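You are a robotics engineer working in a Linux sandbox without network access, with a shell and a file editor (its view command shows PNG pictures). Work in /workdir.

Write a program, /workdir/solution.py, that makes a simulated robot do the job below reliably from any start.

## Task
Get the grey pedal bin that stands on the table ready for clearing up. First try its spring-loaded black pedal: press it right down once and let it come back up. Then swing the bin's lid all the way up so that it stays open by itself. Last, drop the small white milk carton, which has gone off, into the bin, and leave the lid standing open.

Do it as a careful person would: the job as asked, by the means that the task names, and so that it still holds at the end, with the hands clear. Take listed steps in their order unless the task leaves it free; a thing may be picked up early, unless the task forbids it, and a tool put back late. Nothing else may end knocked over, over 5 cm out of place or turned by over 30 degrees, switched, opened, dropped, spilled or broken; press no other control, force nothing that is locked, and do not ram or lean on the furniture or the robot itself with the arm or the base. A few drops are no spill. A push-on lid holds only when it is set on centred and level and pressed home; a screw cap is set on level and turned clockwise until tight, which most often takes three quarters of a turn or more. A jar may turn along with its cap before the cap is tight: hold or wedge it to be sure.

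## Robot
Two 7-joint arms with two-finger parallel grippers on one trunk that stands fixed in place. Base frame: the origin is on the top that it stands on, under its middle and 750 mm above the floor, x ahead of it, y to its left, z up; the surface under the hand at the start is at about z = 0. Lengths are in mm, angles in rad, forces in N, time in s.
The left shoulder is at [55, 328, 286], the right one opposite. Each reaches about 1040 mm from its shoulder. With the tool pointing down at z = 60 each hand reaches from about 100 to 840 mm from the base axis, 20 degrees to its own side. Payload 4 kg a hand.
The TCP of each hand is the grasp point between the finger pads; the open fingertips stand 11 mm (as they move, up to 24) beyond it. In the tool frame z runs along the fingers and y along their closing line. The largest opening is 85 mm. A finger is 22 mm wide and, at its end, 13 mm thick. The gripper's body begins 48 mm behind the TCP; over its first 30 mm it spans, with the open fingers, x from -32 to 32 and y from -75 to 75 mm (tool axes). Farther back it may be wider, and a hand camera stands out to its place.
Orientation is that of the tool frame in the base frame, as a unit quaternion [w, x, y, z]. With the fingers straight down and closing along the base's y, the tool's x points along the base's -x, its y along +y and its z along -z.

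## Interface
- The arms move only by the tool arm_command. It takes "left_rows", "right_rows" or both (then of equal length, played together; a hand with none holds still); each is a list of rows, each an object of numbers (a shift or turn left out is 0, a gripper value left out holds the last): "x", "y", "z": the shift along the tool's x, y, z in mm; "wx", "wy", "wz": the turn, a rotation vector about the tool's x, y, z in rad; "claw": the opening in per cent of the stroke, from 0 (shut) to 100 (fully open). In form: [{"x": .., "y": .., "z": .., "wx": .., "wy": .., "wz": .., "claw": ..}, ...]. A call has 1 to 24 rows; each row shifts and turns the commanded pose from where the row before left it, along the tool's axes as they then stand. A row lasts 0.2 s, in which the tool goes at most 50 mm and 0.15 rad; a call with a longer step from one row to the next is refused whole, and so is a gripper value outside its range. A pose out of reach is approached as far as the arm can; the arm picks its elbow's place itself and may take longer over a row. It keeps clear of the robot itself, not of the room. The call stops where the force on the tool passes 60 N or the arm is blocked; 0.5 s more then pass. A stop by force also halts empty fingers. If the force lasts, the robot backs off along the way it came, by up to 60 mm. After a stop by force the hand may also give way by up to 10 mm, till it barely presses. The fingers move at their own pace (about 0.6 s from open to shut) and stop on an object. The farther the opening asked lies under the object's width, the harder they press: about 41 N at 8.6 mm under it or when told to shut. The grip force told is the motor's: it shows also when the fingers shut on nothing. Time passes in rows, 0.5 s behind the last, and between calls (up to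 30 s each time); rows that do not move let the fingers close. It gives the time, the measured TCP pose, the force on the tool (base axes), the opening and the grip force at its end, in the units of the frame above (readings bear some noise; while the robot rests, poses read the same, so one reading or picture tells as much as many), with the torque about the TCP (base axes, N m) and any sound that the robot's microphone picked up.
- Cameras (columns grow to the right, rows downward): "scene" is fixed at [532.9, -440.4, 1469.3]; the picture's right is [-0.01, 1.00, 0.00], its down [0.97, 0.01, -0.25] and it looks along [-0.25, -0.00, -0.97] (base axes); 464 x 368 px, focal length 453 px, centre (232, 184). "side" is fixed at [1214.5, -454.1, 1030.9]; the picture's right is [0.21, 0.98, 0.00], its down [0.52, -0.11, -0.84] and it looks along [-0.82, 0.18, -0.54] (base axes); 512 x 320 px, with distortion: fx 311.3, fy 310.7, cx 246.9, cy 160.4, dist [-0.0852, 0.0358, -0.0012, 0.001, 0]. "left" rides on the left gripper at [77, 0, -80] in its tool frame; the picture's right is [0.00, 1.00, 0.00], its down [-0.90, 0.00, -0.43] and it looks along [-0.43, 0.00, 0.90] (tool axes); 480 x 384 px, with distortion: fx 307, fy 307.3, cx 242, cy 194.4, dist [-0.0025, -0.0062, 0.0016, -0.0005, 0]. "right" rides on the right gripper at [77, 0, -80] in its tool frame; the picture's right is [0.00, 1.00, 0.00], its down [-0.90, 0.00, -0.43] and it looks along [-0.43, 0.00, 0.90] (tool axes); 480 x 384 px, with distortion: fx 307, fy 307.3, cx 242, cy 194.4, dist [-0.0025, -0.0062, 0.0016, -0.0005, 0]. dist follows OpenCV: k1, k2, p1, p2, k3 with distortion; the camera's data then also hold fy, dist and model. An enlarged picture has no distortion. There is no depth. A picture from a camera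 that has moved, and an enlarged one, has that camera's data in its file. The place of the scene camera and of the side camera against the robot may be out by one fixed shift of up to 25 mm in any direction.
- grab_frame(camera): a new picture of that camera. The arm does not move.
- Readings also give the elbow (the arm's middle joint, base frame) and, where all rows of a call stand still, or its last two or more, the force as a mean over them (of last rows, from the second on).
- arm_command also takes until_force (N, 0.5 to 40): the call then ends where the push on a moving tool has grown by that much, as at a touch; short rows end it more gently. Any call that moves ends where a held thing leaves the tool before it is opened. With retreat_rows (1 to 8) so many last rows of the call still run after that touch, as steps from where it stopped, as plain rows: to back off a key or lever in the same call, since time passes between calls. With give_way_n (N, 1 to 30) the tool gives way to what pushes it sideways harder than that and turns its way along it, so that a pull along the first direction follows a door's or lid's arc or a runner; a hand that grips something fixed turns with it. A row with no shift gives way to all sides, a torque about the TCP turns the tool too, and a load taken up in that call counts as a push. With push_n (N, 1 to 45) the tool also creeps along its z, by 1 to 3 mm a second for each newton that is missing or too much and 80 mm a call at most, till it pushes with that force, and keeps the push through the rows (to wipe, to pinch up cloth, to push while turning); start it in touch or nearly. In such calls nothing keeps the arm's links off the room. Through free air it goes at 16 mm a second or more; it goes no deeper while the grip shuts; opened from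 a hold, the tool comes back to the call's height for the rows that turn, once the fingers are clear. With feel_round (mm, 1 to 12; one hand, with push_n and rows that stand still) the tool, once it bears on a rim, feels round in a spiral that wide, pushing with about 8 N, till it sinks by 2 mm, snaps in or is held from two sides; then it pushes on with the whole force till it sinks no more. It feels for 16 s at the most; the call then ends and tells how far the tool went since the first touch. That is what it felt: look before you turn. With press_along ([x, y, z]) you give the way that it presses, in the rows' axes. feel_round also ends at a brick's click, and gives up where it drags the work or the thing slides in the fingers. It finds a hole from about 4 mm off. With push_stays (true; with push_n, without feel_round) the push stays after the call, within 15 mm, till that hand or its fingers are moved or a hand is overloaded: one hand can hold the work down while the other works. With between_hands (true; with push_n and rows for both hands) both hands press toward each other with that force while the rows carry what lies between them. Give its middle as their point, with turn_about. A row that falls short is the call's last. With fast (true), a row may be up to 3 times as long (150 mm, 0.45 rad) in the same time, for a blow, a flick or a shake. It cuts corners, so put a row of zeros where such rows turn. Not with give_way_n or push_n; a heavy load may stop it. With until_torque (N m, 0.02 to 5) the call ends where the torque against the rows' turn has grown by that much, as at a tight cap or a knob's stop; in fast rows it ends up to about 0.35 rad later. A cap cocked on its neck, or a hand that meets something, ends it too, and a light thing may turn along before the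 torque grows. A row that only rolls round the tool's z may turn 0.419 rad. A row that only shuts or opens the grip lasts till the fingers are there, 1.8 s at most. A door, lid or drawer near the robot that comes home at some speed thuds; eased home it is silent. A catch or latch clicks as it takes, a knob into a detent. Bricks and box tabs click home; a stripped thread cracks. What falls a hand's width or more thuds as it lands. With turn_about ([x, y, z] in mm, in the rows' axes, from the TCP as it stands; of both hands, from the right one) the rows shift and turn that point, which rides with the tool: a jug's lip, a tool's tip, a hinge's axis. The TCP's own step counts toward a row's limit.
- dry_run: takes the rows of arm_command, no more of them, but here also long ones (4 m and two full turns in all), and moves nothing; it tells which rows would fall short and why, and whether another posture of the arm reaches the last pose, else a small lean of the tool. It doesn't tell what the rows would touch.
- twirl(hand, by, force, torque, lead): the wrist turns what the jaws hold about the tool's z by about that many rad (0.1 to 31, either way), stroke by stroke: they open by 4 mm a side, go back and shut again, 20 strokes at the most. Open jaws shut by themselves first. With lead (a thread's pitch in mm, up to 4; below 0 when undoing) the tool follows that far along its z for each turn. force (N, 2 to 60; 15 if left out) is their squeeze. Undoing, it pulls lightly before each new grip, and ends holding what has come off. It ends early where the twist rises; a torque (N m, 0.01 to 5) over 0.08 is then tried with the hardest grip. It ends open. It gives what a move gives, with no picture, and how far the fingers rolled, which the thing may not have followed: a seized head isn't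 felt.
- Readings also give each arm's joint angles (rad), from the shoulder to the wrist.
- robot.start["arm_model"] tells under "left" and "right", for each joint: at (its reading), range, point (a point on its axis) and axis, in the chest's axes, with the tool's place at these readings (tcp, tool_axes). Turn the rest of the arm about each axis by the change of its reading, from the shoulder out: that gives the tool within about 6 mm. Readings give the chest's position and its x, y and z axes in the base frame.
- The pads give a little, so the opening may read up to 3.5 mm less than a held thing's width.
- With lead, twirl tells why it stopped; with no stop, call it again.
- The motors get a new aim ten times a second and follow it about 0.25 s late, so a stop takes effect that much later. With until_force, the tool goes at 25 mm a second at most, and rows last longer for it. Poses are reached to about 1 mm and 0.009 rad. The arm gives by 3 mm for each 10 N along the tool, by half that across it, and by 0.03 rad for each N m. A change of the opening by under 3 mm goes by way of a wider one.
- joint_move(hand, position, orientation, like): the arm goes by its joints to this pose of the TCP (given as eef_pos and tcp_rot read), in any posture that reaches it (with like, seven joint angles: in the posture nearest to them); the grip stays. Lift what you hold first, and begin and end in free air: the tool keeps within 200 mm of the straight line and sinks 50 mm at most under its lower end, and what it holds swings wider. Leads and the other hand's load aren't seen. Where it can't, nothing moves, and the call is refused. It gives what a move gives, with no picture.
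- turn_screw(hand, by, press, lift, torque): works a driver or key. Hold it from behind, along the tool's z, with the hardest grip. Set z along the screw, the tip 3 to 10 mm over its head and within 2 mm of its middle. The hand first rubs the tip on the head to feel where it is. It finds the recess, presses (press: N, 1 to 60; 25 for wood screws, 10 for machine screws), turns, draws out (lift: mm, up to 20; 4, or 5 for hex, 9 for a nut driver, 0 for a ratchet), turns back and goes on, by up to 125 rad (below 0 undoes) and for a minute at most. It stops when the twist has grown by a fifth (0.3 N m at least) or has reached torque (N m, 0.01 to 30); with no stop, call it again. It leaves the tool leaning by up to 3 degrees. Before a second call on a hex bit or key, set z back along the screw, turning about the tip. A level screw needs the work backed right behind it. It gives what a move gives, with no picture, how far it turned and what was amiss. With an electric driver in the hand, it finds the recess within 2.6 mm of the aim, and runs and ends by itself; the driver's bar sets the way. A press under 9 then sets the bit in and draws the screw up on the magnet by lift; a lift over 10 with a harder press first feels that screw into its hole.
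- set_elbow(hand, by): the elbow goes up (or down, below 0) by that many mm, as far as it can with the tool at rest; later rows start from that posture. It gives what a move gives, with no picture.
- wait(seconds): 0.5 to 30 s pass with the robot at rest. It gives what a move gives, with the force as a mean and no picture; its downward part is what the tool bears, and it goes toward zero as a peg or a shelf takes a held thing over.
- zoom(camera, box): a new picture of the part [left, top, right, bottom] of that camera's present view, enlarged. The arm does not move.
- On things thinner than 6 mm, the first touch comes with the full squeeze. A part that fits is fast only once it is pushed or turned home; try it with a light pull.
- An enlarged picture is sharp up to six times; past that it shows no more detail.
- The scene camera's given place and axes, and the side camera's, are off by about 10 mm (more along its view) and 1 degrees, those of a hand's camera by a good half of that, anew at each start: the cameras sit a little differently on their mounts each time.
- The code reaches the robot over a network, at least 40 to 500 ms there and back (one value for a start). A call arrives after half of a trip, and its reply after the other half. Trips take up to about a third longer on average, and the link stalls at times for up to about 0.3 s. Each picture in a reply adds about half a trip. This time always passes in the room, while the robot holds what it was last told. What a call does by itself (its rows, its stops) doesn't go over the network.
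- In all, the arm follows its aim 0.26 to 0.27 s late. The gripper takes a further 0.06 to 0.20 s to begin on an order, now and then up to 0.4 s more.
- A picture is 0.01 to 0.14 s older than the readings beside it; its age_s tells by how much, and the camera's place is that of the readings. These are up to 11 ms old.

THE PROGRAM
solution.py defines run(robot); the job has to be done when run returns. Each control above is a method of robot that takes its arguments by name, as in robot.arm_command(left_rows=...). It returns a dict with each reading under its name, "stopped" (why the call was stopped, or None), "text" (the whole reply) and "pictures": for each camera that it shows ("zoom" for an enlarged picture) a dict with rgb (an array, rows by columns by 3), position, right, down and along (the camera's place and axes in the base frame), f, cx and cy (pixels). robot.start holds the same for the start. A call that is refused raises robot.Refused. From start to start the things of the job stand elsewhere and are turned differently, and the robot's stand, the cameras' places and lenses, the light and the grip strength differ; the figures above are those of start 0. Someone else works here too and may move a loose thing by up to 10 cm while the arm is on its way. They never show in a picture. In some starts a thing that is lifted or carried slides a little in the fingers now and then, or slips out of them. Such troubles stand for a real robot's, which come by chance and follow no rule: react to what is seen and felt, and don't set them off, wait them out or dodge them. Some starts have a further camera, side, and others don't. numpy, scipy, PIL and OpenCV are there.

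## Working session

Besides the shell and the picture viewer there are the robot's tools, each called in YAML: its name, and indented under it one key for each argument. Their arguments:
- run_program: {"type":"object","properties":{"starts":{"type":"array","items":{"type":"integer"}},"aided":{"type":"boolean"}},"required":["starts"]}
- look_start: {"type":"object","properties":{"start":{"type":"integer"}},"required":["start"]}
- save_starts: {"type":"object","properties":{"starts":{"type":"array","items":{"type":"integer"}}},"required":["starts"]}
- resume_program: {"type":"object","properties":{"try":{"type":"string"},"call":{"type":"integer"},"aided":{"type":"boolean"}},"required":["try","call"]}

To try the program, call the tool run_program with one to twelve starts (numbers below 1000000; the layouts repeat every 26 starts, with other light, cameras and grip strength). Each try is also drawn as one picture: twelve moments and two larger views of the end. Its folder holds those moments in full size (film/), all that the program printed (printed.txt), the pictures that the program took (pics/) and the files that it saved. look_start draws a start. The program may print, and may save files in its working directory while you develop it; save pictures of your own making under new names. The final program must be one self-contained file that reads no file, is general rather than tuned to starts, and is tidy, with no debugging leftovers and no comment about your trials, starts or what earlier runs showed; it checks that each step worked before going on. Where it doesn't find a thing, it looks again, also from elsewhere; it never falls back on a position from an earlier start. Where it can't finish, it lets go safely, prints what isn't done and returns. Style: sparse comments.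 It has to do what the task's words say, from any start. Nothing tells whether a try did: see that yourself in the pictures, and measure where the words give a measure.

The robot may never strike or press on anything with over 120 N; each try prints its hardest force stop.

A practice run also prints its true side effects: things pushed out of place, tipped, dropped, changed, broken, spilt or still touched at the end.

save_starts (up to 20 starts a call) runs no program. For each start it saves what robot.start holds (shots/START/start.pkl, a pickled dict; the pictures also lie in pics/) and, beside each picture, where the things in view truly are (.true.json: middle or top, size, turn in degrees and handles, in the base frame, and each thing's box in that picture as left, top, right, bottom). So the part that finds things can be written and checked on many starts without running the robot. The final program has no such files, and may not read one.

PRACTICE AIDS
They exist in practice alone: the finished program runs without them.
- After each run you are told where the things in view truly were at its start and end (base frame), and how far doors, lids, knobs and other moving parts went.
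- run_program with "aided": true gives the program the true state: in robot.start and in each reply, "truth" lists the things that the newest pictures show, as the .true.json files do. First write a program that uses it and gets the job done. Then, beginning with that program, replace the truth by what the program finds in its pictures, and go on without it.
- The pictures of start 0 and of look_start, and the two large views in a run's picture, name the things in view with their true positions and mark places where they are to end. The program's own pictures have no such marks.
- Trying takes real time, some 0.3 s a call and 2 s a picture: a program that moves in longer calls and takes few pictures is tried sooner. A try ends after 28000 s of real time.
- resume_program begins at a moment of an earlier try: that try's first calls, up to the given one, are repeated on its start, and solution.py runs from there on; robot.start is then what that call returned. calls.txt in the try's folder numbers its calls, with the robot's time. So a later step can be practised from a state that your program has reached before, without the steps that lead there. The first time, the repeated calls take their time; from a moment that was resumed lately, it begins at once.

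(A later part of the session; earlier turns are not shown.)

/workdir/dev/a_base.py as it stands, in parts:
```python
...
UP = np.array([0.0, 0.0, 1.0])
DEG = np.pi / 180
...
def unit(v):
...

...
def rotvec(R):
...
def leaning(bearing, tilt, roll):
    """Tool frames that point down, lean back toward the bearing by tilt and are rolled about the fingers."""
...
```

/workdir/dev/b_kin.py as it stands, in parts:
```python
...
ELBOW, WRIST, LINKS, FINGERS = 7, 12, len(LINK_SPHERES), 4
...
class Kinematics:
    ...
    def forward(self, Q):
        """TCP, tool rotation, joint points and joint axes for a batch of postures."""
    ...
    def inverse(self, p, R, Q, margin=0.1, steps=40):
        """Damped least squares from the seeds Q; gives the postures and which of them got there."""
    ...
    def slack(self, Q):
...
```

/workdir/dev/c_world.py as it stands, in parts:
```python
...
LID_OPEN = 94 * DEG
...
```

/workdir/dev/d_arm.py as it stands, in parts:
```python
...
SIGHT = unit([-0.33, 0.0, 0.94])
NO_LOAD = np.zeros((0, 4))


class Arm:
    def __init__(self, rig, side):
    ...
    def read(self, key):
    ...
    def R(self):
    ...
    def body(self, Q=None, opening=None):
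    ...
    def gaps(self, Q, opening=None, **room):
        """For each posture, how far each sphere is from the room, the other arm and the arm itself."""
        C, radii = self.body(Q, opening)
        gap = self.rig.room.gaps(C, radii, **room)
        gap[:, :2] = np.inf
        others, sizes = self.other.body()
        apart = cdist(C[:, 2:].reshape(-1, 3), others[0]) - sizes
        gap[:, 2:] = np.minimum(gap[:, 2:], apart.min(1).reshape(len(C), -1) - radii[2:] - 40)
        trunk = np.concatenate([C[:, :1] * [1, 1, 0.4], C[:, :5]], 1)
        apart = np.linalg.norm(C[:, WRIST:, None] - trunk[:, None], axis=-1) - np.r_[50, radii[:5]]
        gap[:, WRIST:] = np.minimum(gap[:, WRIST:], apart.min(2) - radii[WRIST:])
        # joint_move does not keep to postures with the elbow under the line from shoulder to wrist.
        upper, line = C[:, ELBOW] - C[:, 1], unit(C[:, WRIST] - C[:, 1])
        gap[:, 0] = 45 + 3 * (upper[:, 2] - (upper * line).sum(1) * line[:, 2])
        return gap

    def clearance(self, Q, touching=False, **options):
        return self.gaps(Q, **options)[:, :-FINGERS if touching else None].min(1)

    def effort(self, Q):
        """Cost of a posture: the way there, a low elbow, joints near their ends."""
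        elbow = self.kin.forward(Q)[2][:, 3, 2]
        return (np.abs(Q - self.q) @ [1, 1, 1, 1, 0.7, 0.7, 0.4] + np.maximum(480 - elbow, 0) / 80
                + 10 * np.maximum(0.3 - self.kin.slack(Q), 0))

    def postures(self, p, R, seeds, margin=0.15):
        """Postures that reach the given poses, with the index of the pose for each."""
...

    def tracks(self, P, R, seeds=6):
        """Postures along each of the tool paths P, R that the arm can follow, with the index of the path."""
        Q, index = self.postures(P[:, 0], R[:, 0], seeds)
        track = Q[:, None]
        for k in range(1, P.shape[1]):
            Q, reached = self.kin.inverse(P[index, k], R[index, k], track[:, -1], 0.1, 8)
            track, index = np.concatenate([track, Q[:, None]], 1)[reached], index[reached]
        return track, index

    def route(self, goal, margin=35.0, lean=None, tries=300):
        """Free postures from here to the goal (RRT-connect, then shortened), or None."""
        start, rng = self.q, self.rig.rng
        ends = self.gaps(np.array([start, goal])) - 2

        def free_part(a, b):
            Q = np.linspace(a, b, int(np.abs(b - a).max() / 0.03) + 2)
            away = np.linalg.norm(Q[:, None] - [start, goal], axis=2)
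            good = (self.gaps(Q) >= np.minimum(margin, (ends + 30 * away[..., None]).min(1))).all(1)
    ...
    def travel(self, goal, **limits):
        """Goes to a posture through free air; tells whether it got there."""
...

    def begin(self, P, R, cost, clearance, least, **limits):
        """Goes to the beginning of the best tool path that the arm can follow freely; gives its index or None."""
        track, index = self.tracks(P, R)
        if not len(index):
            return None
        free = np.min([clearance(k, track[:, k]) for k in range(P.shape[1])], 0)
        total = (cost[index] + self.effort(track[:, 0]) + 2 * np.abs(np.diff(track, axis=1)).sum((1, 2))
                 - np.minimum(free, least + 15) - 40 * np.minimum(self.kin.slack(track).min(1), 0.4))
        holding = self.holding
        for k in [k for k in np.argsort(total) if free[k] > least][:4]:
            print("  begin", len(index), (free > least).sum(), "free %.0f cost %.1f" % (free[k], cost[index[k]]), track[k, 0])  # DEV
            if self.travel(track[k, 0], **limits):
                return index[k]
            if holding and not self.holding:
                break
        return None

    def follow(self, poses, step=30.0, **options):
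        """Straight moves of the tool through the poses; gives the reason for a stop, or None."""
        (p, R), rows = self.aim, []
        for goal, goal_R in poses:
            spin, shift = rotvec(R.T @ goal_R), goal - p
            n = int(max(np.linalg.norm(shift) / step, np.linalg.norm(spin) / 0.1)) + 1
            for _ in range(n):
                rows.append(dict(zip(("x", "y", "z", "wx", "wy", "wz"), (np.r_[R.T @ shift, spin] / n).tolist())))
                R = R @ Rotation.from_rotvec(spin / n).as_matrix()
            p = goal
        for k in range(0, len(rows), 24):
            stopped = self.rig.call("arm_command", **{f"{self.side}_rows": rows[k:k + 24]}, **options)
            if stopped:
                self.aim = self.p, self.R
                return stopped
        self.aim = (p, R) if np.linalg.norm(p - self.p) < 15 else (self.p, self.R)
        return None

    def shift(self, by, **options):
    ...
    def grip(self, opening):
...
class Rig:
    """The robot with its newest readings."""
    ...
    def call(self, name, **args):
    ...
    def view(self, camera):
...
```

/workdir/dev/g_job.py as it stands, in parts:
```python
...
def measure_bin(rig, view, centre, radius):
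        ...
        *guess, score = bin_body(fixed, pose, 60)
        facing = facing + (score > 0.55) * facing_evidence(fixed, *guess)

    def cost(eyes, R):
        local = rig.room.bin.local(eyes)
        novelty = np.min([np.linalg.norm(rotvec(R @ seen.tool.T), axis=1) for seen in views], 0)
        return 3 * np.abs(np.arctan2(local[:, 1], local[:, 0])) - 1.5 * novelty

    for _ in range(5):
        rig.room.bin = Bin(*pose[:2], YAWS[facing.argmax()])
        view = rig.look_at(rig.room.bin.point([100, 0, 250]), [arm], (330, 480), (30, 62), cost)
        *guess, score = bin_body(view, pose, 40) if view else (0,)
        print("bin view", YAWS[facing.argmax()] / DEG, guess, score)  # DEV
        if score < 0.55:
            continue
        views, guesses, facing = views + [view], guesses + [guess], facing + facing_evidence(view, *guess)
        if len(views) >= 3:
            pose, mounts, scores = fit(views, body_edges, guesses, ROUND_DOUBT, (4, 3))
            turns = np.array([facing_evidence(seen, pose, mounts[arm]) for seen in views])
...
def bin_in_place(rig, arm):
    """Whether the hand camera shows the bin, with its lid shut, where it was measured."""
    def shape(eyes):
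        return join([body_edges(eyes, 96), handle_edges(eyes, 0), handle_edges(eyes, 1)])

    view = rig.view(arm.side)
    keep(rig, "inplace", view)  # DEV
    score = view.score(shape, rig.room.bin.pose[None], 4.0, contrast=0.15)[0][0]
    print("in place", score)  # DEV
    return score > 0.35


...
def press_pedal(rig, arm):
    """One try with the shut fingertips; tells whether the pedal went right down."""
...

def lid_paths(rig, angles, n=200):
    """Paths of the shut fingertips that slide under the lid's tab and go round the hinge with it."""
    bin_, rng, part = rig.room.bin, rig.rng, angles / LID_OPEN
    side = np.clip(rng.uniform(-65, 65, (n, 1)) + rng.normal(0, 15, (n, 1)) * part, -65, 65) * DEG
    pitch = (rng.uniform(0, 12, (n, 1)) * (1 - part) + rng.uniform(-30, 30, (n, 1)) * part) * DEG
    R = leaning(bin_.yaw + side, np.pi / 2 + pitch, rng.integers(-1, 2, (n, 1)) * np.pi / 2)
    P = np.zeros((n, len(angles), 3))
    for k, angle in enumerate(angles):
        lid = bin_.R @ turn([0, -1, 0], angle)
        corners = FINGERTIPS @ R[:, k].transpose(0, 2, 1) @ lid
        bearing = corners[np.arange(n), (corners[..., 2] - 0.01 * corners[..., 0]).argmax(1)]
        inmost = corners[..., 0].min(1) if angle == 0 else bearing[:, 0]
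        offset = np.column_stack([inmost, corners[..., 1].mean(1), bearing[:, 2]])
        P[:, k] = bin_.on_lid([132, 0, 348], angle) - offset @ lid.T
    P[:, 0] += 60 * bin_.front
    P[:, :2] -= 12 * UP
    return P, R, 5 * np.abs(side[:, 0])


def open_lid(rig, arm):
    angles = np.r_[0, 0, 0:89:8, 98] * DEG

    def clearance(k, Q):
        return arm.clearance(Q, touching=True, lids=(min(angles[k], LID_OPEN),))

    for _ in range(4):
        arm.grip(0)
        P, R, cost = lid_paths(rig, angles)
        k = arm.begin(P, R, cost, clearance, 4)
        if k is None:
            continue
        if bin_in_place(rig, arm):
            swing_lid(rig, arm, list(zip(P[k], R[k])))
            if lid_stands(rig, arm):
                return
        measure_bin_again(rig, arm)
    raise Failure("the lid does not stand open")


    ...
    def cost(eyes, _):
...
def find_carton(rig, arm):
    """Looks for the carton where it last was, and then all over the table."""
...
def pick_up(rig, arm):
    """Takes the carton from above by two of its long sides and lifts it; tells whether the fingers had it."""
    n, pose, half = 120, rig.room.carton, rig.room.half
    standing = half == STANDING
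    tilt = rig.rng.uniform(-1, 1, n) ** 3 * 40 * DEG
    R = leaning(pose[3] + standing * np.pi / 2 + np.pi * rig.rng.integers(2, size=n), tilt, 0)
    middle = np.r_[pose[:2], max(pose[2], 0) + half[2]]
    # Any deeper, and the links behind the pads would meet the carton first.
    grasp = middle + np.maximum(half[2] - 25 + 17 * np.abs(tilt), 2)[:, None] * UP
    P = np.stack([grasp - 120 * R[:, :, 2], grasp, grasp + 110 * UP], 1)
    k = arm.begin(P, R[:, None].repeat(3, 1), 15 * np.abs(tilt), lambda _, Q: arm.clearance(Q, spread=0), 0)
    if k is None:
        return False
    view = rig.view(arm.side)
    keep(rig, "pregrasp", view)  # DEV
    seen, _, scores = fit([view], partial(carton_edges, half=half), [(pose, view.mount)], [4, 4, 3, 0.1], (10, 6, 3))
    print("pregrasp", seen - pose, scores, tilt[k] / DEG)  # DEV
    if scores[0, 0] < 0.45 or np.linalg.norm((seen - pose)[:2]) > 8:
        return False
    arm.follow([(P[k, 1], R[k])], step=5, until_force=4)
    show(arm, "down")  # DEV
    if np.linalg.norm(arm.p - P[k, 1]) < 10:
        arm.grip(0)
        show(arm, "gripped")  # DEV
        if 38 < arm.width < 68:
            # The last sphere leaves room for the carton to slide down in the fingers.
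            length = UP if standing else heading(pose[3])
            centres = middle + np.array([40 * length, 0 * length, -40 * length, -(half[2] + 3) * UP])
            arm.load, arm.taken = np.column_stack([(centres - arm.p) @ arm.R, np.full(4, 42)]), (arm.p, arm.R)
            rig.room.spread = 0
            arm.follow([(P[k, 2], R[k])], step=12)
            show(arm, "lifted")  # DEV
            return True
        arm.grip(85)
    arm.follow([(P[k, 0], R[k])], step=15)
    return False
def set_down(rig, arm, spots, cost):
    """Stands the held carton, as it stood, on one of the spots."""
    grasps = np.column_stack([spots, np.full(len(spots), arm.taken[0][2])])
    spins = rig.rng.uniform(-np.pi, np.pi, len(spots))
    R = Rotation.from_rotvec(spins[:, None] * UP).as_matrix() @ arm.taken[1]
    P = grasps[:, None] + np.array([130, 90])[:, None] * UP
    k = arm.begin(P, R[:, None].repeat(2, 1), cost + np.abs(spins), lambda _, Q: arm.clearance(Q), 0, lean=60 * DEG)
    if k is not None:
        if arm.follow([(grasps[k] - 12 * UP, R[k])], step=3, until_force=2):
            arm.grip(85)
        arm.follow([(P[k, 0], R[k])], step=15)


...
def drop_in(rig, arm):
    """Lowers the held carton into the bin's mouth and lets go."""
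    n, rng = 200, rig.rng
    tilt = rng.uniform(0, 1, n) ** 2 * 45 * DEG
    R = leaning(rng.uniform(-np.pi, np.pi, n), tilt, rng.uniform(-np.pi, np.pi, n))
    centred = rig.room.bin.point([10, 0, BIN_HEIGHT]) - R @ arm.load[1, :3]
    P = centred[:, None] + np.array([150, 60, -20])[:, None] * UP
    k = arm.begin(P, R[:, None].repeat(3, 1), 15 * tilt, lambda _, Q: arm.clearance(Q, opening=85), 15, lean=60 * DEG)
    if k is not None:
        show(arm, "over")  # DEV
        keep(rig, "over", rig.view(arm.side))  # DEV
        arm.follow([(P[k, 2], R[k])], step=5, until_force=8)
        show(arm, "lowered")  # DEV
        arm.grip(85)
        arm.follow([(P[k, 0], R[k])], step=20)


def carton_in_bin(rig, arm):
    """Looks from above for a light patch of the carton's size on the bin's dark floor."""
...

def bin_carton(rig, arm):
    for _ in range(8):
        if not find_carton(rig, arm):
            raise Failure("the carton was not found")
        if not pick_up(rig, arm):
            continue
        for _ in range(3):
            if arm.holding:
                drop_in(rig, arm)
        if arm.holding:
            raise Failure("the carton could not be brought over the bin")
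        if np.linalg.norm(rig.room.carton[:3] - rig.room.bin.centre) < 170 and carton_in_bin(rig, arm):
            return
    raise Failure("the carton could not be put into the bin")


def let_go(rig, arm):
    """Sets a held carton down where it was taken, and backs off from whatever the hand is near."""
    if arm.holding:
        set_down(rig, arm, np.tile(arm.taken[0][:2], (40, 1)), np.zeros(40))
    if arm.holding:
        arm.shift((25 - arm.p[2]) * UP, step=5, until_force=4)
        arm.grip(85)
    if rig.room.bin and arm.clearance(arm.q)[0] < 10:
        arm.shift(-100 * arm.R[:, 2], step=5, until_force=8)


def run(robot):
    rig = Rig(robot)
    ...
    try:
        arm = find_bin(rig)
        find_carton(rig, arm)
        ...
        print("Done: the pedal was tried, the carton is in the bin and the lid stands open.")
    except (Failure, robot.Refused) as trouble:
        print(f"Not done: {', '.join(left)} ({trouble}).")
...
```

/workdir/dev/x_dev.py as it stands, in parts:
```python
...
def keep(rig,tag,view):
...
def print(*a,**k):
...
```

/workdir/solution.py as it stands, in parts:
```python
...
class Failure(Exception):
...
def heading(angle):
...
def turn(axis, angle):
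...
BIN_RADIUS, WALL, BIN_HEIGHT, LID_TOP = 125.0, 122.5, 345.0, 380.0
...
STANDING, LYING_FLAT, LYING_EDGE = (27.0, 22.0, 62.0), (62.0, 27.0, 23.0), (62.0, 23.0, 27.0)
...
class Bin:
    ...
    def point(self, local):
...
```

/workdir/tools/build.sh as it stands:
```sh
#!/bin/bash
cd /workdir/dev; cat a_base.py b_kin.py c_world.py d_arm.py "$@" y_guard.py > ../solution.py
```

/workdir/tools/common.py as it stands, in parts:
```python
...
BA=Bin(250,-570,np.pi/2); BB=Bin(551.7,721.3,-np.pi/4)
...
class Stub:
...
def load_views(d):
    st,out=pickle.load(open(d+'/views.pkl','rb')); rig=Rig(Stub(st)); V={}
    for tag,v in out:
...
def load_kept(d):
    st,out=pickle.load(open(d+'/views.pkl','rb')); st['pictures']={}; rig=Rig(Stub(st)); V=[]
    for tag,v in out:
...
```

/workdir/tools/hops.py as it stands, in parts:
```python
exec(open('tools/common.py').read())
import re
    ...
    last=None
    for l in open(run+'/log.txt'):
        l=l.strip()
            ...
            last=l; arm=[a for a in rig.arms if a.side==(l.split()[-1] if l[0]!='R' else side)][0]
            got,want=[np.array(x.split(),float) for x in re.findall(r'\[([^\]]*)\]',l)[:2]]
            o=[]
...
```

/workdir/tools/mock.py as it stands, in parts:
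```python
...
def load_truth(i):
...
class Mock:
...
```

resume_program:
  try: "018_start147"
  call: 44

```text
start 147: the program ran to its end; ended at 86 s after 3 calls; force stops 0; side effects: bin lid is still touched; bin pedal is still touched; bin lid was not taken as far as it goes; picture: runs/019_start147/film.png
truly, at the start (base frame, mm): pedal middle [250.0, -420.0, 39.0], turned to -0.0 degrees (shut 0.0, open 6.0); pedal bin lid middle [250.0, -569.0, 363.0], turned to -0.0 degrees (shut 0.0, open 94.0); milk carton middle [608.0, -81.0, 63.0], turned -164.0 degrees; spool of braid middle [330.0, 300.0, 11.0], turned -98.0 degrees; long wooden rule middle [410.0, 411.0, 2.0], turned 0.0 degrees; pedal bin middle [250.0, -570.0, 173.0], turned -180.0 degrees; sorting tray middle [530.0, 260.0, 18.0], turned -90.0 degrees; magnifying glass middle [320.0, 150.0, 9.0], turned -10.0 degrees; hook rig middle [555.0, -364.0, 0.0]; hook pouch middle [333.0, -131.0, 11.0]; hook rig middle [575.0, -353.0, 0.0]; empty pouch middle [505.0, -168.0, 2.0]
truly, at the end (base frame, mm): pedal middle [250.0, -420.0, 31.0], turned to 1.8 degrees (shut 0.0, open 6.0); pedal bin lid middle [250.0, -580.0, 402.0], turned to 18.4 degrees (shut 0.0, open 94.0); milk carton middle [608.0, -81.0, 63.0], turned -164.0 degrees; pedal bin middle [250.0, -570.0, 173.0], turned -180.0 degrees; single fishing line middle [454.0, -574.0, 0.0]; hook pouch middle [333.0, -131.0, 11.0]; foam board middle [320.0, -103.0, 3.0], turned -99.0 degrees; empty pouch middle [505.0, -168.0, 2.0]; spool of braid middle [330.0, 300.0, 11.0], turned -98.0 degrees; long wooden rule middle [410.0, 411.0, 2.0], turned 0.0 degrees; sorting tray middle [530.0, 260.0, 18.0],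 turned -90.0 degrees; magnifying glass middle [320.0, 150.0, 9.0], turned -10.0 degrees
truly, parts that move: pedal turns from 0 (shut) to 6 (open) degrees: -0 at the start, -0 to 1.8 on the way, 1.8 at the end; pedal bin lid turns from 0 (shut) to 94 (open) degrees: -0 at the start, -0 to 18.5 on the way, 18.4 at the end
DEV [ 2.69 -0.72  2.46  2.31  0.91  0.99  0.65] [ 267.8 -410.    60.7] [-0.34 -0.37 -0.86] [-1.1 -0.5 28.2] [ 0.03  0.12 -0.04]
DEV 0 [886.  inf  71.  48.  47.  70. 108. 151. 106.  85.  83.  82.  98.  96.  76.  51.  37.  30.  75.  41.  48.  31.  35.  25.  26.  24.  17.  16.]
DEV 10 [886.  inf  73.  43.  21.  37.  68. 111.  71.  62.  68.  83. 111.  96.  76.  51.  37.  30.  75.  41.  48.  31.  35.  25.  26.  24.  17.  16.]
DEV 20 [886.  inf  73.  60.  17.   3.  36.  75.  46.  46.  71.  98. 111.  96.  76.  51.  37.  30.  75.  41.  48.  31.  35.  25.  26.  24.  17.  16.]
DEV 30 [886.  inf  73.  60.  42.  -0.   3.  47.  26.  49.  95.  98. 111.  96.  76.  51.  37.  30.  75.  41.  48.  31.  35.  25.  26.  24.  17.  16.]
DEV 45 [886.  inf  73.  60.  72.  54.  14.  24.  41.  94. 100.  98. 111.  96.  76.  51.  37.  30.  75.  41.  48.  31.  35.  25.  26.  24.  17.  16.]
DEV 60 [886.  inf  73.  60.  72. 102.  77.  53.  97. 113. 100.  98. 111.  96.  76.  51.  37.  30.  75.  41.  48.  31.  35.  25.  26.  24.  17.  16.]
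END t 84.0
```

```bash
cd /workdir; cat > tools/drift.py <<'EOF'
exec(open('tools/common.py').read())
import re
def sw(arm,q):
    C,r=arm.body(q); C=C[0]; upper,line=C[ELBOW]-C[1],unit(C[WRIST]-C[1]); perp=upper-(upper@line)*line; best=unit(UP-line*line[2])
    return np.degrees(np.arctan2(np.cross(best,perp)@line,best@perp)),C[ELBOW]
def pred(arm,a,b):
    pa,Ra,_,_=arm.kin.forward(a); pb,Rb,_,_=arm.kin.forward(b); q=a
    for t in np.linspace(0,1,12)[1:]:
        q=arm.kin.inverse(pa[0]+(pb[0]-pa[0])*t,Ra[0]@Rotation.from_rotvec(rotvec(Ra[0].T@Rb[0])*t).as_matrix(),q,0.0)[0][0]
    return q
def rep(arm,a,b,tag):
    p=pred(arm,a,b); s=[sw(arm,x) for x in (a,p,b)]
    print('%-22s'%tag,'sw start %4d pred %4d got %4d'%tuple(x[0] for x in s),'miss %3d'%np.linalg.norm(s[1][1]-s[2][1]),(s[2][1]-s[1][1]).round(),'q',a)
for run in sorted(glob.glob('runs/018*'))[:10]:
    st,out=pickle.load(open(run+'/views.pkl','rb')); st['pictures']={}; rig=Rig(Stub(st)); side=[v['side'] for t,v in out if t=='inplace'][0]; arm=[a for a in rig.arms if a.side==side][0]
    if run.endswith('147'): rep(arm,np.array([2.52,-0.36,2.32,2.2,0.58,1.23,1.07]),np.array([2.69,-0.72,2.46,2.31,0.91,0.99,0.65]),'PEDAL')
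    prev=None;first=None
    for l in open(run+'/log.txt'):
        l=l.strip()
        if l.startswith(('hop','OFF')): first=np.array(re.findall(r'\[([^\]]*)\]',l)[0].split(),float)
        m=re.search(r' q \[([^\]]*)\]',l)
        if m and l.startswith(('lid end','down','lowered')):
            rep(arm,first,np.array(m[1].split(','),float),run[9:]+' '+l[:7])
EOF
python tools/drift.py
```

```text
start133 lid end       sw start   53 pred   65 got   65 miss   1 [-0.  0.  1.] q [ 0.33  1.37  0.99  0.59  0.62  1.62 -1.71]
start133 down t        sw start   46 pred   46 got   44 miss   4 [1. 3. 3.] q [ 0.64  0.98  0.98  0.8  -0.76  1.62 -1.24]
start133 lowered       sw start   35 pred   28 got   29 miss   4 [ 3. -2. -2.] q [-0.11  0.43  1.15  0.98 -0.72  1.41  0.21]
start139 lid end       sw start  -86 pred  -68 got  -65 miss  16 [-12.  -4.  10.] q [-1.63 -1.47 -1.54  2.    0.14  1.4  -0.02]
start139 down t        sw start  -51 pred  -51 got  -50 miss   1 [ 0. -1.  1.] q [-2.25 -0.96 -2.07  0.92 -0.81  1.61  0.21]
start139 lowered       sw start  -24 pred  -22 got  -22 miss   0 [-0. -0.  0.] q [-1.49 -0.25 -0.67  1.36  0.14  1.68 -0.42]
start140 lid end       sw start  -56 pred  -38 got  -34 miss  21 [-13. -15.   9.] q [-1.9  -1.14 -1.97  1.88  0.35  1.64 -0.47]
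start140 down t        sw start  -55 pred  -55 got  -55 miss   1 [-0.  1. -1.] q [-1.98 -0.85 -1.81  1.43 -0.82  1.49  0.93]
start140 lowered       sw start  -12 pred  -11 got  -11 miss   1 [-1. -0.  0.] q [-1.53 -0.32 -0.19  1.48 -0.36  1.63  0.48]
start141 lid end       sw start  -55 pred  -35 got  -32 miss  15 [ -9. -11.   6.] q [ 1.42  1.12  1.17  2.02  0.37  1.56 -0.53]
start141 down t        sw start  -31 pred  -31 got  -31 miss   2 [-1.  2. -1.] q [ 1.    0.79  0.77  1.13 -0.52  1.41  1.39]
start141 lowered       sw start    6 pred    5 got    6 miss   1 [-1. -1. -0.] q [-0.54 -0.27  0.15  1.42  0.15  1.65 -0.02]
start143 lid end       sw start  -51 pred  -25 got  -19 miss  33 [-16. -28.   9.] q [ 1.51  1.03  1.15  2.09 -2.74 -1.5  -0.59]
start143 down t        sw start   54 pred   53 got   55 miss   5 [ 2. -3. -4.] q [ 2.5  -0.82  1.72  1.66 -2.32 -1.39  0.57]
start143 lowered       sw start   41 pred   39 got   38 miss   4 [1. 4. 1.] q [ 0.5  -0.38  0.69  1.37 -2.68 -1.84 -0.02]
start144 lid end       sw start  -77 pred  -30 got  -28 miss  11 [-8. -8.  3.] q [ 1.58  1.35  1.49  2.07  0.23  1.4  -0.19]
start144 down t        sw start   -7 pred   -6 got   -6 miss   0 [ 0. -0. -0.] q [ 0.85  0.69  0.2   1.15 -0.13  1.31  2.2 ]
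start144 lowered       sw start    8 pred    7 got    7 miss   2 [2. 2. 0.] q [-0.59 -0.2   0.28  1.34 -0.02  1.73  0.52]
start145 lid end       sw start  -75 pred  -55 got  -53 miss  11 [-8. -5.  6.] q [-1.7  -1.32 -1.67  1.96  0.23  1.47 -0.19]
start145 down t        sw start   10 pred   10 got    9 miss   3 [-2.  2.  1.] q [ 0.59  0.67 -0.25  1.2   0.16  1.29  0.29]
start145 lowered       sw start   14 pred   13 got   13 miss   2 [-1. -2. -0.] q [-0.4  -0.29  0.3   1.42  0.12  1.64  2.44]
start146 lid end       sw start  -75 pred  -64 got  -61 miss  15 [-10.  -5.  10.] q [ 1.53  1.4   1.4   2.05  0.26  1.45 -0.25]
start146 down t        sw start  -47 pred  -47 got  -45 miss   5 [ 2. -3.  4.] q [ 1.22  0.89  1.08  1.11 -0.75  1.53  1.18]
start146 lowered       sw start  -29 pred  -28 got  -28 miss   2 [-2. -1.  1.] q [ 1.42  0.28  2.56  1.35 -0.08  1.74 -0.33]
PEDAL                  sw start   16 pred   22 got   25 miss  12 [  2. -11.  -5.] q [ 2.52 -0.36  2.32  2.2   0.58  1.23  1.07]
start147 lid end       sw start  -51 pred  -31 got  -27 miss  20 [-11. -16.   7.] q [ 1.53  1.02  1.17  2.09  0.41  1.49 -0.59]
start147 down t        sw start  -17 pred  -16 got  -16 miss   2 [ 1. -2.  1.] q [ 0.61  0.79  0.42  1.   -0.3   1.41  0.02]
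start147 lowered       sw start   26 pred   23 got   23 miss   1 [1. 1. 0.] q [-0.29 -0.36  0.41  1.47  0.09  1.58 -0.29]
start148 lid end       sw start  -51 pred  -30 got  -25 miss  26 [-14. -21.   9.] q [1.25 1.11 1.09 1.93 0.37 1.68 2.58]
start148 down t        sw start   31 pred   32 got   32 miss   4 [-1.  3.  2.] q [ 2.31 -0.51  1.94  1.85  0.52  1.15  1.1 ]
start148 down t        sw start   19 pred   22 got   23 miss   4 [ 1. -4. -2.] q [ 2.47 -0.39  2.24  1.84  0.35  1.07 -1.87]
start148 lowered       sw start   39 pred   36 got   37 miss   1 [-1. -1. -0.] q [ 0.11 -0.38  0.67  1.4   0.18  1.69  0.43]
```

```bash
cd /workdir; python - <<'EOF'
p='dev/d_arm.py'; s=open(p).read()
old=s[s.index("        # joint_move does not keep"):s.index("    def clearance(self")]
new='''        gap[:, :LINKS] -= ELBOW_PLAY
        # joint_move does not keep to postures with the elbow swung far down round the line from shoulder to wrist.
        line = unit(C[:, WRIST] - C[:, 1])
        elbow, top = unit(np.cross(line, C[:, ELBOW] - C[:, 1])), unit(np.cross(line, UP))
        gap[:, 0] = 40 + 8 * (70 - np.arccos(np.clip((elbow * top).sum(1), -1, 1)) / DEG)
        return gap

'''
s=s.replace(old,new)
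s=s.replace('''NO_LOAD = np.zeros((0, 4))
''','''NO_LOAD = np.zeros((0, 4))
# The arm places its elbow itself, so the links round it need more room.
ELBOW_PLAY = np.interp(np.arange(LINKS), [1, ELBOW, WRIST], [0, 30, 0])
''')
old=s[s.index("    def tracks(self"):s.index("    def route(self")]
new='''    def tracks(self, Q, P, R, clearance):
        """Postures along the tool paths P, R from the postures Q on, and the least clearance on each path."""
        track, free = np.repeat(Q[:, None], P.shape[1], 1), clearance(0, Q)
        for k in range(1, P.shape[1]):
            on = np.flatnonzero(free > -20)
            if len(on):
                track[on, k], reached = self.kin.inverse(P[on, k], R[on, k], track[on, k - 1], 0.1, 8)
                free[on] = np.where(reached, np.minimum(free[on], clearance(k, track[on, k])), -np.inf)
        return track, free

'''
s=s.replace(old,new)
old=s[s.index("    def begin(self"):s.index("    def follow(self")]
new='''    def begin(self, P, R, cost, clearance, least, **limits):
        """Goes to the beginning of the best tool path that the arm can follow freely; gives its index or None."""
        Q, index = self.postures(P[:, 0], R[:, 0], 6)
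        if not len(index):
            return None
        track, free = self.tracks(Q, P[index], R[index], clearance)
        total = (cost[index] + self.effort(Q) + 2 * np.abs(np.diff(track, axis=1)).sum((1, 2))
                 - np.minimum(free, least + 15) - 40 * np.minimum(self.kin.slack(track).min(1), 0.4))
        holding, left = self.holding, free > least
        for _ in range(6):
            if not left.any() or holding != self.holding:
                break
            k = np.flatnonzero(left)[total[left].argmin()]
            print("  begin", len(index), left.sum(), "free %.0f cost %.1f" % (free[k], cost[index[k]]), Q[k])  # DEV
            path = index[k:k + 1]
            if self.travel(Q[k], **limits) and self.tracks(self.q[None], P[path], R[path], clearance)[1] > least - 10:
                return index[k]
            left &= np.abs(Q - Q[k]).max(1) > 0.25
        return None

'''
s=s.replace(old,new); open(p,'w').write(s)
EOF
grep -h "carton fit\|pregrasp" runs/01[78]*/log.txt | cut -c1-45 | paste - - - | head -20; cat tools/t4.py
```

```text
carton fit [565.5    8.77  -0.95   1.74] [0.9	carton fit [564.24   7.74  -0.3    1.75] [0.9	pregrasp [-0.46  0.56 -1.68 -0.01] [[0.84 1. 
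carton fit [560.45 -98.14   1.41   2.58] [0.8	carton fit [560.21 -98.15  -0.34   2.57] [0.8	pregrasp [-1.47 -1.6  -2.   -0.02] [[0.78 1. 
carton fit [509.95  54.63  -0.53   2.26] [0.9	carton fit [508.94  54.6   -1.02   2.23] [0.9	pregrasp [-0.13 -0.92 -1.11  0.02] [[0.85 1. 
carton fit [ 453.73 -336.48   -0.7     1.77] 	carton fit [ 453.6  -336.85   -0.48    1.76] 	pregrasp [-1.65  0.08 -2.65  0.01] [[0.84 1. 
carton fit [504.49  -9.28  -0.94   0.88] [0.8	carton fit [504.16  -8.84  -1.61   0.89] [0.8	pregrasp [ 1.14 -0.39 -2.06 -0.  ] [[0.96 1. 
carton fit [721.34 210.83   1.15   0.21] [0.6	carton fit [721.44 209.79   1.74   0.21] [0.6	pregrasp [-0.29  1.41 -2.52 -0.02] [[0.68 1. 
carton fit [ 568.46 -114.15    1.29    0.6 ] 	carton fit [ 567.73 -115.04    2.01    0.59] 	pregrasp [ 1.98 -0.88 -3.31 -0.02] [[0.77 1. 
carton fit [651.62 230.98   1.94   2.76] [0.8	carton fit [650.98 231.19   0.71   2.75] [0.7	pregrasp [-1.09 -0.95 -2.41 -0.01] [[0.87 1. 
carton fit [663.29 117.51   0.16   2.79] [0.7	carton fit [662.59 116.99   1.03   2.81] [0.7	pregrasp [ 0.34 -0.52 -2.38 -0.03] [[0.89 1. 
carton fit [580.36 -10.4   -1.82   1.91] [0.9	carton fit [580.11  -8.66  -2.12   1.9 ] [0.9	pregrasp [-1.93 -1.41 -1.    0.  ] [[0.85 1. 
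carton fit [486.21 -71.23  -0.32   2.37] [0.9	carton fit [485.21 -71.14   0.48   2.35] [0.8	pregrasp [-0.95 -0.16 -2.61  0.01] [[0.62 1. 
carton fit [524.29  16.78   0.49   0.11] [0.9	carton fit [524.27  18.32  -1.57   0.12] [0.9	pregrasp [-0.04 -2.01 -1.24 -0.01] [[0.94 1. 
carton fit [ 503.97 -255.28   -0.8    -0.13] 	carton fit [ 504.75 -254.94    0.27    3.03] 	pregrasp [-0.77  0.75 -3.07 -0.02] [[0.73 1. 
carton fit [476.47  59.47  -2.07   1.28] [0.7	carton fit [477.18  59.05  -1.32   1.29] [0.8	pregrasp [-0.4  -0.36 -1.97  0.01] [[0.91 1. 
carton fit [478.71  37.4    0.58   2.67] [0.9	carton fit [478.32  37.03  -0.74   2.7 ] [0.9	pregrasp [-0.33 -0.82 -2.23  0.01] [[0.74 1. 
carton fit [479.08  76.39  -0.32  -0.09] [0.9	carton fit [480.02  74.97  -0.25  -0.09] [0.7	pregrasp [-1.54 -1.16 -2.31  0.  ] [[0.92 1. 
carton fit [607.88 -81.56   0.79   1.81] [0.9	carton fit [607.54 -80.51   1.2    1.84] [0.9	pregrasp [-1.36 -1.61 -3.6  -0.  ] [[0.65 1. 
carton fit [ 445.81 -312.54   -1.53    0.08] 	carton fit [ 446.72 -313.33   -0.78    0.08] 	pregrasp [-0.87 -1.48 -2.16  0.  ] [[0.87 1. 
carton fit [ 448.01 -310.92   -0.63    0.07] 	pregrasp [-0.56  1.16 -2.41  0.02] [[0.97 1. 	
exec(open('tools/common.py').read()); exec(open('dev/g_job.py').read())
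sys.path.insert(0,'tools'); from mock import Mock
print=_b.print
m=Mock(globals(),22); rig=Rig(m); bin_=rig.room.bin=BA; rig.room.carton=np.array([342.,-303,0,0.85]); rig.room.spread=120
work = rig.room.bin.point([[0, 0, 350], [0, 0, 600], [150, 0, 100], [350, 0, 300], [300, 0, 550]])
for arm in rig.arms[::-1]:
  arm.grip(0); rng=rig.rng
  n=2500; t=time.time()
  side, tilt = rng.uniform(-90, 90, n) * DEG, rng.uniform(15, 50, n) * DEG; roll=rng.uniform(-1.6, 1.6, n); y=rng.uniform(-12,12,n)
  R = leaning(bin_.yaw + side, tilt, np.pi + side + roll)
  drop = -(R @ FINGERTIPS.T)[:, 2].min(1)
  on_table = bin_.point(np.column_stack([0*y+152, y, 0*y])) - R[:, :, 2] * [24, 24, 0] + drop[:, None] * UP
  P = on_table[:, None] + np.array([150, PEDAL_TOP + 8, 10])[:, None] * UP
  track,i=arm.tracks(P,R[:,None].repeat(3,1)); _b.print(arm.side,len(i),time.time()-t)
  for c in ((600,0,0,0),(342,-303,0,0.85),(342,-303,0,0),(310,-310,0,0.5),(250,-290,0,0.5)):
    rig.room.carton=np.array(c,float)
    G=np.min([arm.gaps(track[:,k],lids=tuple(np.arange(0, 91, 15) * DEG),spread=2)[:,:-4] for k in range(3)],0); f=G.min(1); o=np.argsort(-f)
    _b.print(c,len(set(i[f>5])),len(set(i[f>9])),len(set(i[f>15])))
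    for k in o[[0,3,6]]: _b.print('    %.0f'%f[k],'sphere',G[k].argmin(),'side %.0f tilt %.0f roll %.0f y %.0f slack %.2f'%(side[i[k]]/DEG,tilt[i[k]]/DEG,roll[i[k]]/DEG,y[i[k]],arm.kin.slack(track[k]).min()))
  print(arm.make_way(work),arm.p,arm.kin.forward(arm.q)[2][0,3])
```

```bash
cd /workdir; cat > tools/t10.py <<'EOF'
exec(open('tools/common.py').read()); exec(open('dev/g_job.py').read())
sys.path.insert(0,'tools'); from mock import Mock, load_truth
print=lambda *a,**k: _b.print(*a) if str(a[0]).startswith('  begin') else None
bin_in_place=lambda *a: True
push_pedal=lambda *a: True
show=lambda *a: None
heard=lambda *a: ''
def lid_stands(rig,arm): rig.room.lids=(LID_OPEN,); return True
for i in map(int,sys.argv[1:]):
    m=Mock(globals(),i); rig=Rig(m); B=i%26 in (3,7,12); rig.room.bin=BB if B else BA; arm=rig.arms[0 if B else 1]
    c=[t for t in load_truth(i) if t['name']=='milk carton'][0]
    rig.rng=np.random.default_rng(i)
    rig.room.carton=np.r_[c['middle'][:2],0,(c['turn']+90)*DEG] if 'turn' in c else np.r_[c['middle'][:2],0,0]; rig.room.spread=120
    _b.print('==',i,rig.room.carton); t=time.time()
    arm.shift(200*UP)
    _b.print('pedal',press_pedal(rig,arm),time.time()-t)
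    open_lid(rig,arm); _b.print('lid',time.time()-t)
    R=leaning(0,0,0); arm.load=np.array([[0,0,z,42.] for z in (-3,37,77,102)]); rig.room.spread=0; m.now['%s_gripper_width'%arm.side]=57; rig.now=m.now
    rig.view=lambda *a:None
    drop_in(rig,arm); _b.print('drop',arm.holding,time.time()-t)
EOF
python tools/t10.py 0 3 5 7 12 18 22 2>&1 | cut -c1-120
```

```text
Traceback (most recent call last):
  File "/workdir/tools/t10.py", line 13, in <module>
    rig.room.carton=np.r_[c['middle'][:2],0,(c['turn']+90)*DEG] if 'turn' in c else np.r_[c['middle'][:2],0,0]; rig.room
                                                                                          ~^^^^^^^^^^
KeyError: 'middle'
```

```bash
cd /workdir; python -c "
import sys; sys.path.insert(0,'tools')
from mock import load_truth
print([t for t in load_truth(0) if t['name']=='milk carton'])"
```

```text
[{'name': 'milk carton', 'centre': [586.0, -48.0, 63.0], 'size': [52.0, 57.0, 124.0], 'yaw': -155.0, 'tilt': 2, 'foot_top_z': [0.0, 126.0], 'box': [305, 265, 330, 300]}]
```

```bash
cd /workdir; sed -i "s/rig.room.carton=np.r_.*; rig.room.spread=120/rig.room.carton=np.r_[c['centre'][:2],0,(c['yaw']+90)*DEG]; rig.room.spread=120/" tools/t10.py; python tools/t10.py 0 3 5 7 12 18 22 2>&1 | cut -c1-120
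```

```text
== 0 [586.   -48.     0.    -1.13]
MOCK short
MOCK short
  begin 715 125 free 19 cost 5.7 [ 0.8   0.76  1.37  2.05 -0.28  1.3   2.17]
pedal True 0.9880268573760986
  begin 457 59 free 21 cost 2.6 [ 1.35  1.38  1.3   1.95  0.3   1.59 -0.32]
lid 2.286273241043091
  begin 198 118 free 30 cost 5.7 [ 1.57  0.31  2.61  1.4   0.01  1.67 -0.98]
  begin 198 117 free 30 cost 5.7 [ 1.31  0.38  2.53  1.4  -0.11  1.69 -0.83]
  begin 198 112 free 37 cost 4.1 [ 1.56  0.25  2.74  1.35 -0.14  1.75  0.35]
  begin 198 108 free 35 cost 3.9 [ 1.63  0.23  2.75  1.33 -0.09  1.76  2.39]
  begin 198 103 free 34 cost 2.5 [ 1.71  0.14  2.78  1.25 -0.07  1.84  0.76]
  begin 198 100 free 42 cost 3.3 [1.85 0.13 2.74 1.26 0.09 1.83 2.72]
drop True 22.704468250274658
== 3 [663.   118.     0.     2.78]
MOCK short
MOCK short
  begin 777 324 free 20 cost 3.9 [ 2.67 -1.03  2.54  0.79  0.89  1.55  1.07]
pedal True 0.9836809635162354
  begin 66 19 free 13 cost 4.8 [ 0.43  1.04  0.58  1.34  1.27  1.23 -0.69]
lid 2.38576078414917
  begin 53 10 free 32 cost 6.2 [-0.64  0.6   0.4   0.38 -0.45  1.8   0.79]
  begin 53 7 free 32 cost 6.2 [-0.57  0.61  0.71  0.39 -0.69  1.83  0.84]
  begin 53 6 free 22 cost 10.7 [ 0.06  0.58  0.98  0.76 -0.01  1.47 -0.72]
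  begin 53 5 free 22 cost 10.7 [-0.08  0.52  0.6   0.76  0.26  1.48 -0.84]
  begin 53 3 free 32 cost 6.2 [ 2.15 -0.68  2.01  0.4  -2.4  -1.81 -2.59]
  begin 53 2 free 32 cost 6.2 [ 2.52 -0.64 -2.33  0.35 -0.8   1.86  0.88]
drop True 25.246651887893677
== 5 [ 455.   -336.      0.     -1.38]
MOCK short
MOCK short
  begin 890 178 free 19 cost 6.6 [ 0.72  0.78  1.25  1.98 -0.23  1.36  2.26]
pedal True 1.1035122871398926
  begin 421 80 free 21 cost 2.9 [ 1.24  1.1   1.14  1.9   0.34  1.7  -0.52]
lid 2.451004981994629
  begin 205 121 free 35 cost 6.4 [ 1.27  0.45  2.66  1.47 -0.25  1.64 -0.22]
  begin 205 115 free 43 cost 4.3 [ 1.41  0.27  2.74  1.36 -0.26  1.77  0.35]
  begin 205 111 free 33 cost 5.3 [ 1.15  0.39  2.68  1.43 -0.38  1.76 -2.35]
  begin 205 109 free 30 cost 5.3 [ 1.21  0.36  2.72  1.43  2.76 -1.75 -0.15]
  begin 205 108 free 32 cost 2.8 [1.72 0.14 2.69 1.25 0.02 1.84 0.56]
  begin 205 105 free 32 cost 2.8 [ 1.36  0.19  2.46  1.26 -0.06  1.85  0.65]
drop True 20.82635807991028
== 7 [718.   211.     0.     0.21]
MOCK short
MOCK short
  begin 801 313 free 23 cost 5.2 [ 0.24  1.01  1.04  1.13 -0.38  1.12  1.13]
pedal True 0.6487767696380615
  begin 218 25 free 13 cost 3.5 [ 0.39  1.25  0.76  0.91 -2.22 -1.45  1.2 ]
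lid 1.3007824420928955
  begin 55 17 free 28 cost 7.3 [-0.17  0.58  1.23  0.67  2.43 -1.66 -0.5 ]
  begin 55 16 free 28 cost 7.0 [-0.46  0.67  0.09  0.25 -2.86 -1.87  1.97]
  begin 55 14 free 28 cost 7.3 [-0.69  0.48 -0.24  0.64 -2.88 -1.56 -0.86]
  begin 55 11 free 29 cost 7.0 [-0.52  0.69 -0.35  0.24 -2.49 -1.89  1.92]
  begin 55 10 free 17 cost 7.5 [-1.    0.55 -0.96  0.69 -2.49 -1.58  0.45]
  begin 55 9 free 29 cost 7.0 [-0.35  0.69  0.87  0.26 -0.38  1.88 -1.07]
drop True 21.300134420394897
== 12 [650.   230.     0.     2.74]
MOCK short
MOCK short
  begin 807 297 free 21 cost 4.5 [ 2.55 -0.96  2.34  1.1   1.11  1.39  0.73]
pedal True 0.7756941318511963
  begin 121 26 free 19 cost 3.3 [ 0.38  1.34  0.85  0.83  0.88  1.51 -0.34]
lid 1.6771011352539062
  begin 74 12 free 39 cost 7.2 [-0.37  0.51  0.48  0.59 -0.12  1.61 -0.49]
  begin 74 11 free 39 cost 7.2 [-0.19  0.59  1.12  0.61 -0.57  1.67 -0.33]
  begin 74 10 free 24 cost 8.7 [-0.24  0.43  0.98  0.89 -0.67  1.46  0.77]
  begin 74 7 free 24 cost 8.7 [-0.48  0.37  0.46  0.88 -0.37  1.38  0.63]
  begin 74 6 free 21 cost 7.7 [-0.32  0.58  0.5   0.47  0.01  1.71  2.43]
  begin 74 4 free 39 cost 7.2 [-0.15  0.64  1.37  0.61  2.37 -1.72  2.87]
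drop True 18.77468705177307
== 18 [ 446.   -311.      0.      0.09]
MOCK short
MOCK short
  begin 837 150 free 19 cost 6.6 [ 0.81  0.71  1.22  2.05 -0.15  1.25  2.15]
pedal True 0.7544503211975098
  begin 436 66 free 21 cost 2.4 [ 1.27  1.07  1.02  1.96  0.4   1.68 -0.64]
lid 1.9859097003936768
  begin 166 98 free 35 cost 5.5 [ 1.41  0.36  2.65  1.42 -0.15  1.67 -0.48]
  begin 166 95 free 31 cost 4.6 [ 1.68  0.25  2.72  1.36 -0.01  1.72  2.12]
  begin 166 93 free 30 cost 4.7 [ 1.13  0.35  2.64  1.39 -0.37  1.79  1.05]
  begin 166 91 free 32 cost 2.6 [ 1.55  0.15  2.69  1.26 -0.11  1.85  1.32]
  begin 166 90 free 42 cost 3.1 [ 1.4   0.16  2.39  1.24  0.03  1.86 -0.41]
  begin 166 88 free 32 cost 3.0 [ 1.5   0.17  2.73  1.28 -0.2   1.85  1.63]
drop True 18.491005420684814
== 22 [ 342. -303.    0.    4.]
MOCK short
MOCK short
pedal False 0.7967934608459473
  begin 350 61 free 19 cost 2.9 [ 1.28  1.17  1.25  1.9   0.3   1.67 -0.41]
lid 1.727480173110962
  begin 176 92 free 44 cost 4.4 [ 1.32  0.3   2.68  1.37 -0.27  1.77  0.11]
  begin 176 88 free 44 cost 4.4 [ 0.19 -0.32  0.6   1.37  0.31  1.76 -0.65]
  begin 176 87 free 33 cost 3.8 [-0.02 -0.26  0.61  1.33  0.15  1.76  2.04]
  begin 176 85 free 38 cost 4.1 [1.84 0.2  2.78 1.32 0.06 1.75 2.31]
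  begin 176 79 free 40 cost 4.0 [ 1.53  0.23  2.8   1.34 -0.22  1.78 -2.59]
  begin 176 78 free 33 cost 3.8 [ 1.41  0.22  2.73  1.33 -0.26  1.81  2.59]
drop True 19.425964832305908
```

```bash
cd /workdir; python - <<'EOF'
p='dev/g_job.py'; s=open(p).read()
old=s[s.index('    """Takes the carton from above'):s.index("    view = rig.view(arm.side)\n    keep(rig, \"pregrasp\"")]
new='''    """Takes the carton from above by two of its long sides and lifts it; tells whether the fingers had it."""
    n, rng, pose, half = 300, rig.rng, rig.room.carton, rig.room.half
    standing = half == STANDING
    length = UP if standing else heading(pose[3])
    quarters = rng.integers(4, size=n) if standing else 2 * rng.integers(2, size=n)
    tilt, cant = rng.uniform(-1, 1, (2, n)) ** [[3], [5]] * [[40 * DEG], [18 * DEG]]
    R = leaning(pose[3] + (quarters + standing) * np.pi / 2, tilt, 0)
    R = R @ Rotation.from_rotvec(cant[:, None] * [1, 0, 0]).as_matrix()
    middle = np.r_[pose[:2], max(pose[2], 0) + half[2]]
    # Any deeper, and the links behind the pads would meet the carton first.
    grasp = middle + (np.maximum(half[2] - 25 + 17 * np.abs(tilt), 2) + 35 * np.abs(cant))[:, None] * UP
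    P = np.stack([grasp - 120 * R[:, :, 2], grasp, grasp + 110 * UP], 1)
    cost = 15 * np.abs(tilt) + 60 * np.abs(cant) + 8 * (quarters % 2)
    k = arm.begin(P, R[:, None].repeat(3, 1), cost, lambda _, Q: arm.clearance(Q, spread=0), 0)
    if k is None:
        return False
'''
s=s.replace(old,new)
s=s.replace("            length = UP if standing else heading(pose[3])\n            centres","            centres")
s=s.replace('''tilt[k] / DEG)  # DEV''','''tilt[k] / DEG, cant[k] / DEG, quarters[k])  # DEV''')
old=s[s.index("    n, rng = 200, rig.rng\n    tilt = rng.uniform(0, 1, n) ** 2"):s.index("    if k is not None:\n        show(arm, \"over\")")]
new='''    n, rng = 400, rig.rng
    tilt, aside = rng.uniform(0, 1, n) ** 2 * 45 * DEG, rng.uniform(-25, 25, (n, 3)) * [1, 1, 0]
    R = leaning(rng.uniform(-np.pi, np.pi, n), tilt, rng.uniform(-np.pi, np.pi, n))
    at_rim = rig.room.bin.point(aside + [10, 0, BIN_HEIGHT]) - R @ arm.load[1, :3]
    P = at_rim[:, None] + np.array([150, 60, -20])[:, None] * UP
    k = arm.begin(P, R[:, None].repeat(3, 1), 15 * tilt + np.linalg.norm(aside, axis=1) / 8,
                  lambda _, Q: arm.clearance(Q, opening=85), 15, lean=60 * DEG)
'''
s=s.replace(old,new)
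old=s[s.index("def bin_carton"):s.index("def let_go")]
new='''def bin_carton(rig, arm):
    for _ in range(8):
        found = find_carton(rig, arm)
        if found and not pick_up(rig, arm):
            continue
        for _ in range(3):
            if arm.holding:
                drop_in(rig, arm)
        if arm.holding:
            raise Failure("the carton could not be brought over the bin")
        near_bin = np.linalg.norm(rig.room.carton[:3] - rig.room.bin.centre) < 220
        if rig.room.fallen and (near_bin or not found) and carton_in_bin(rig, arm):
            return
        if not found:
            raise Failure("the carton was not found")
    raise Failure("the carton could not be put into the bin")


'''
s=s.replace(old,new)
s=s.replace("    for _ in range(4):\n        arm.grip(0)\n        P, R, cost = lid_paths","    for _ in range(5):\n        arm.grip(0)\n        P, R, cost = lid_paths")
s=s.replace("def lid_paths(rig, angles, n=200)","def lid_paths(rig, angles, n=300)")
s=s.replace("    except (Failure, robot.Refused) as trouble:","    except Exception as trouble:\n        print(__import__('traceback').format_exc())  # DEV")
open(p,'w').write(s)
p='dev/d_arm.py'; s=open(p).read()
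s=s.replace('''        """Cost of a posture: the way there, a low elbow, joints near their ends."""''','''        """Cost of a posture: the way there, a low or straight elbow, joints near their ends."""''')
s=s.replace('''                + 10 * np.maximum(0.3 - self.kin.slack(Q), 0))''','''                + 10 * np.maximum(0.7 - np.abs(Q[:, 3]), 0) + 10 * np.maximum(0.3 - self.kin.slack(Q), 0))''')
open(p,'w').write(s)
EOF
cat > dev/z_drop.py <<'EOF'

# practice harness: lets the carton fall once on the way, and mis-places it once
_drop_in, _pick_up = drop_in, pick_up
_S = {'drops': 0, 'moves': 0}
def drop_in(rig, arm):
    _S['drops'] += 1
    if _S['drops'] > 1: return _drop_in(rig, arm)
    rng = np.random.default_rng(int(rig.now['time'] * 10))
    for _ in range(10):
        f = rng.uniform(0.15, 0.75); goal = rig.room.bin.point([10, 0, 530])
        p = arm.p + (goal - arm.p) * f; p[2] = arm.p[2] + (530 - arm.p[2]) * min(1, 1.5 * f)
        R = turn(heading(rng.uniform(0, 7)), rng.uniform(5, 30) * DEG) @ arm.R
        if arm.begin(p[None, None].repeat(4, 0), R[None, None].repeat(4, 0), np.zeros(4), lambda _, Q: arm.clearance(Q, opening=85), 15) is not None: break
    print('DEV harness drop', arm.p)
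    if arm.holding: arm.grip(85)
    rig.call('wait', seconds=1)
def pick_up(rig, arm):
    _S['moves'] += 1
    if _S['moves'] == 1:
        rng = np.random.default_rng(int(rig.now['time'] * 10))
        d = heading(rng.uniform(0, 7)) * rng.uniform(10, 100); rig.room.carton = rig.room.carton + np.r_[d, 0]
        print('DEV harness offset', d)
    return _pick_up(rig, arm)
_open_lid = open_lid
def open_lid(rig, arm):
    _open_lid(rig, arm)
    print('DEV empty bin ->', carton_in_bin(rig, arm))
EOF
tools/build.sh e_see.py f_find.py x_dev.py g_job.py z_drop.py; python -c "import ast;ast.parse(open('solution.py').read())"
```

```text
(no output)
```

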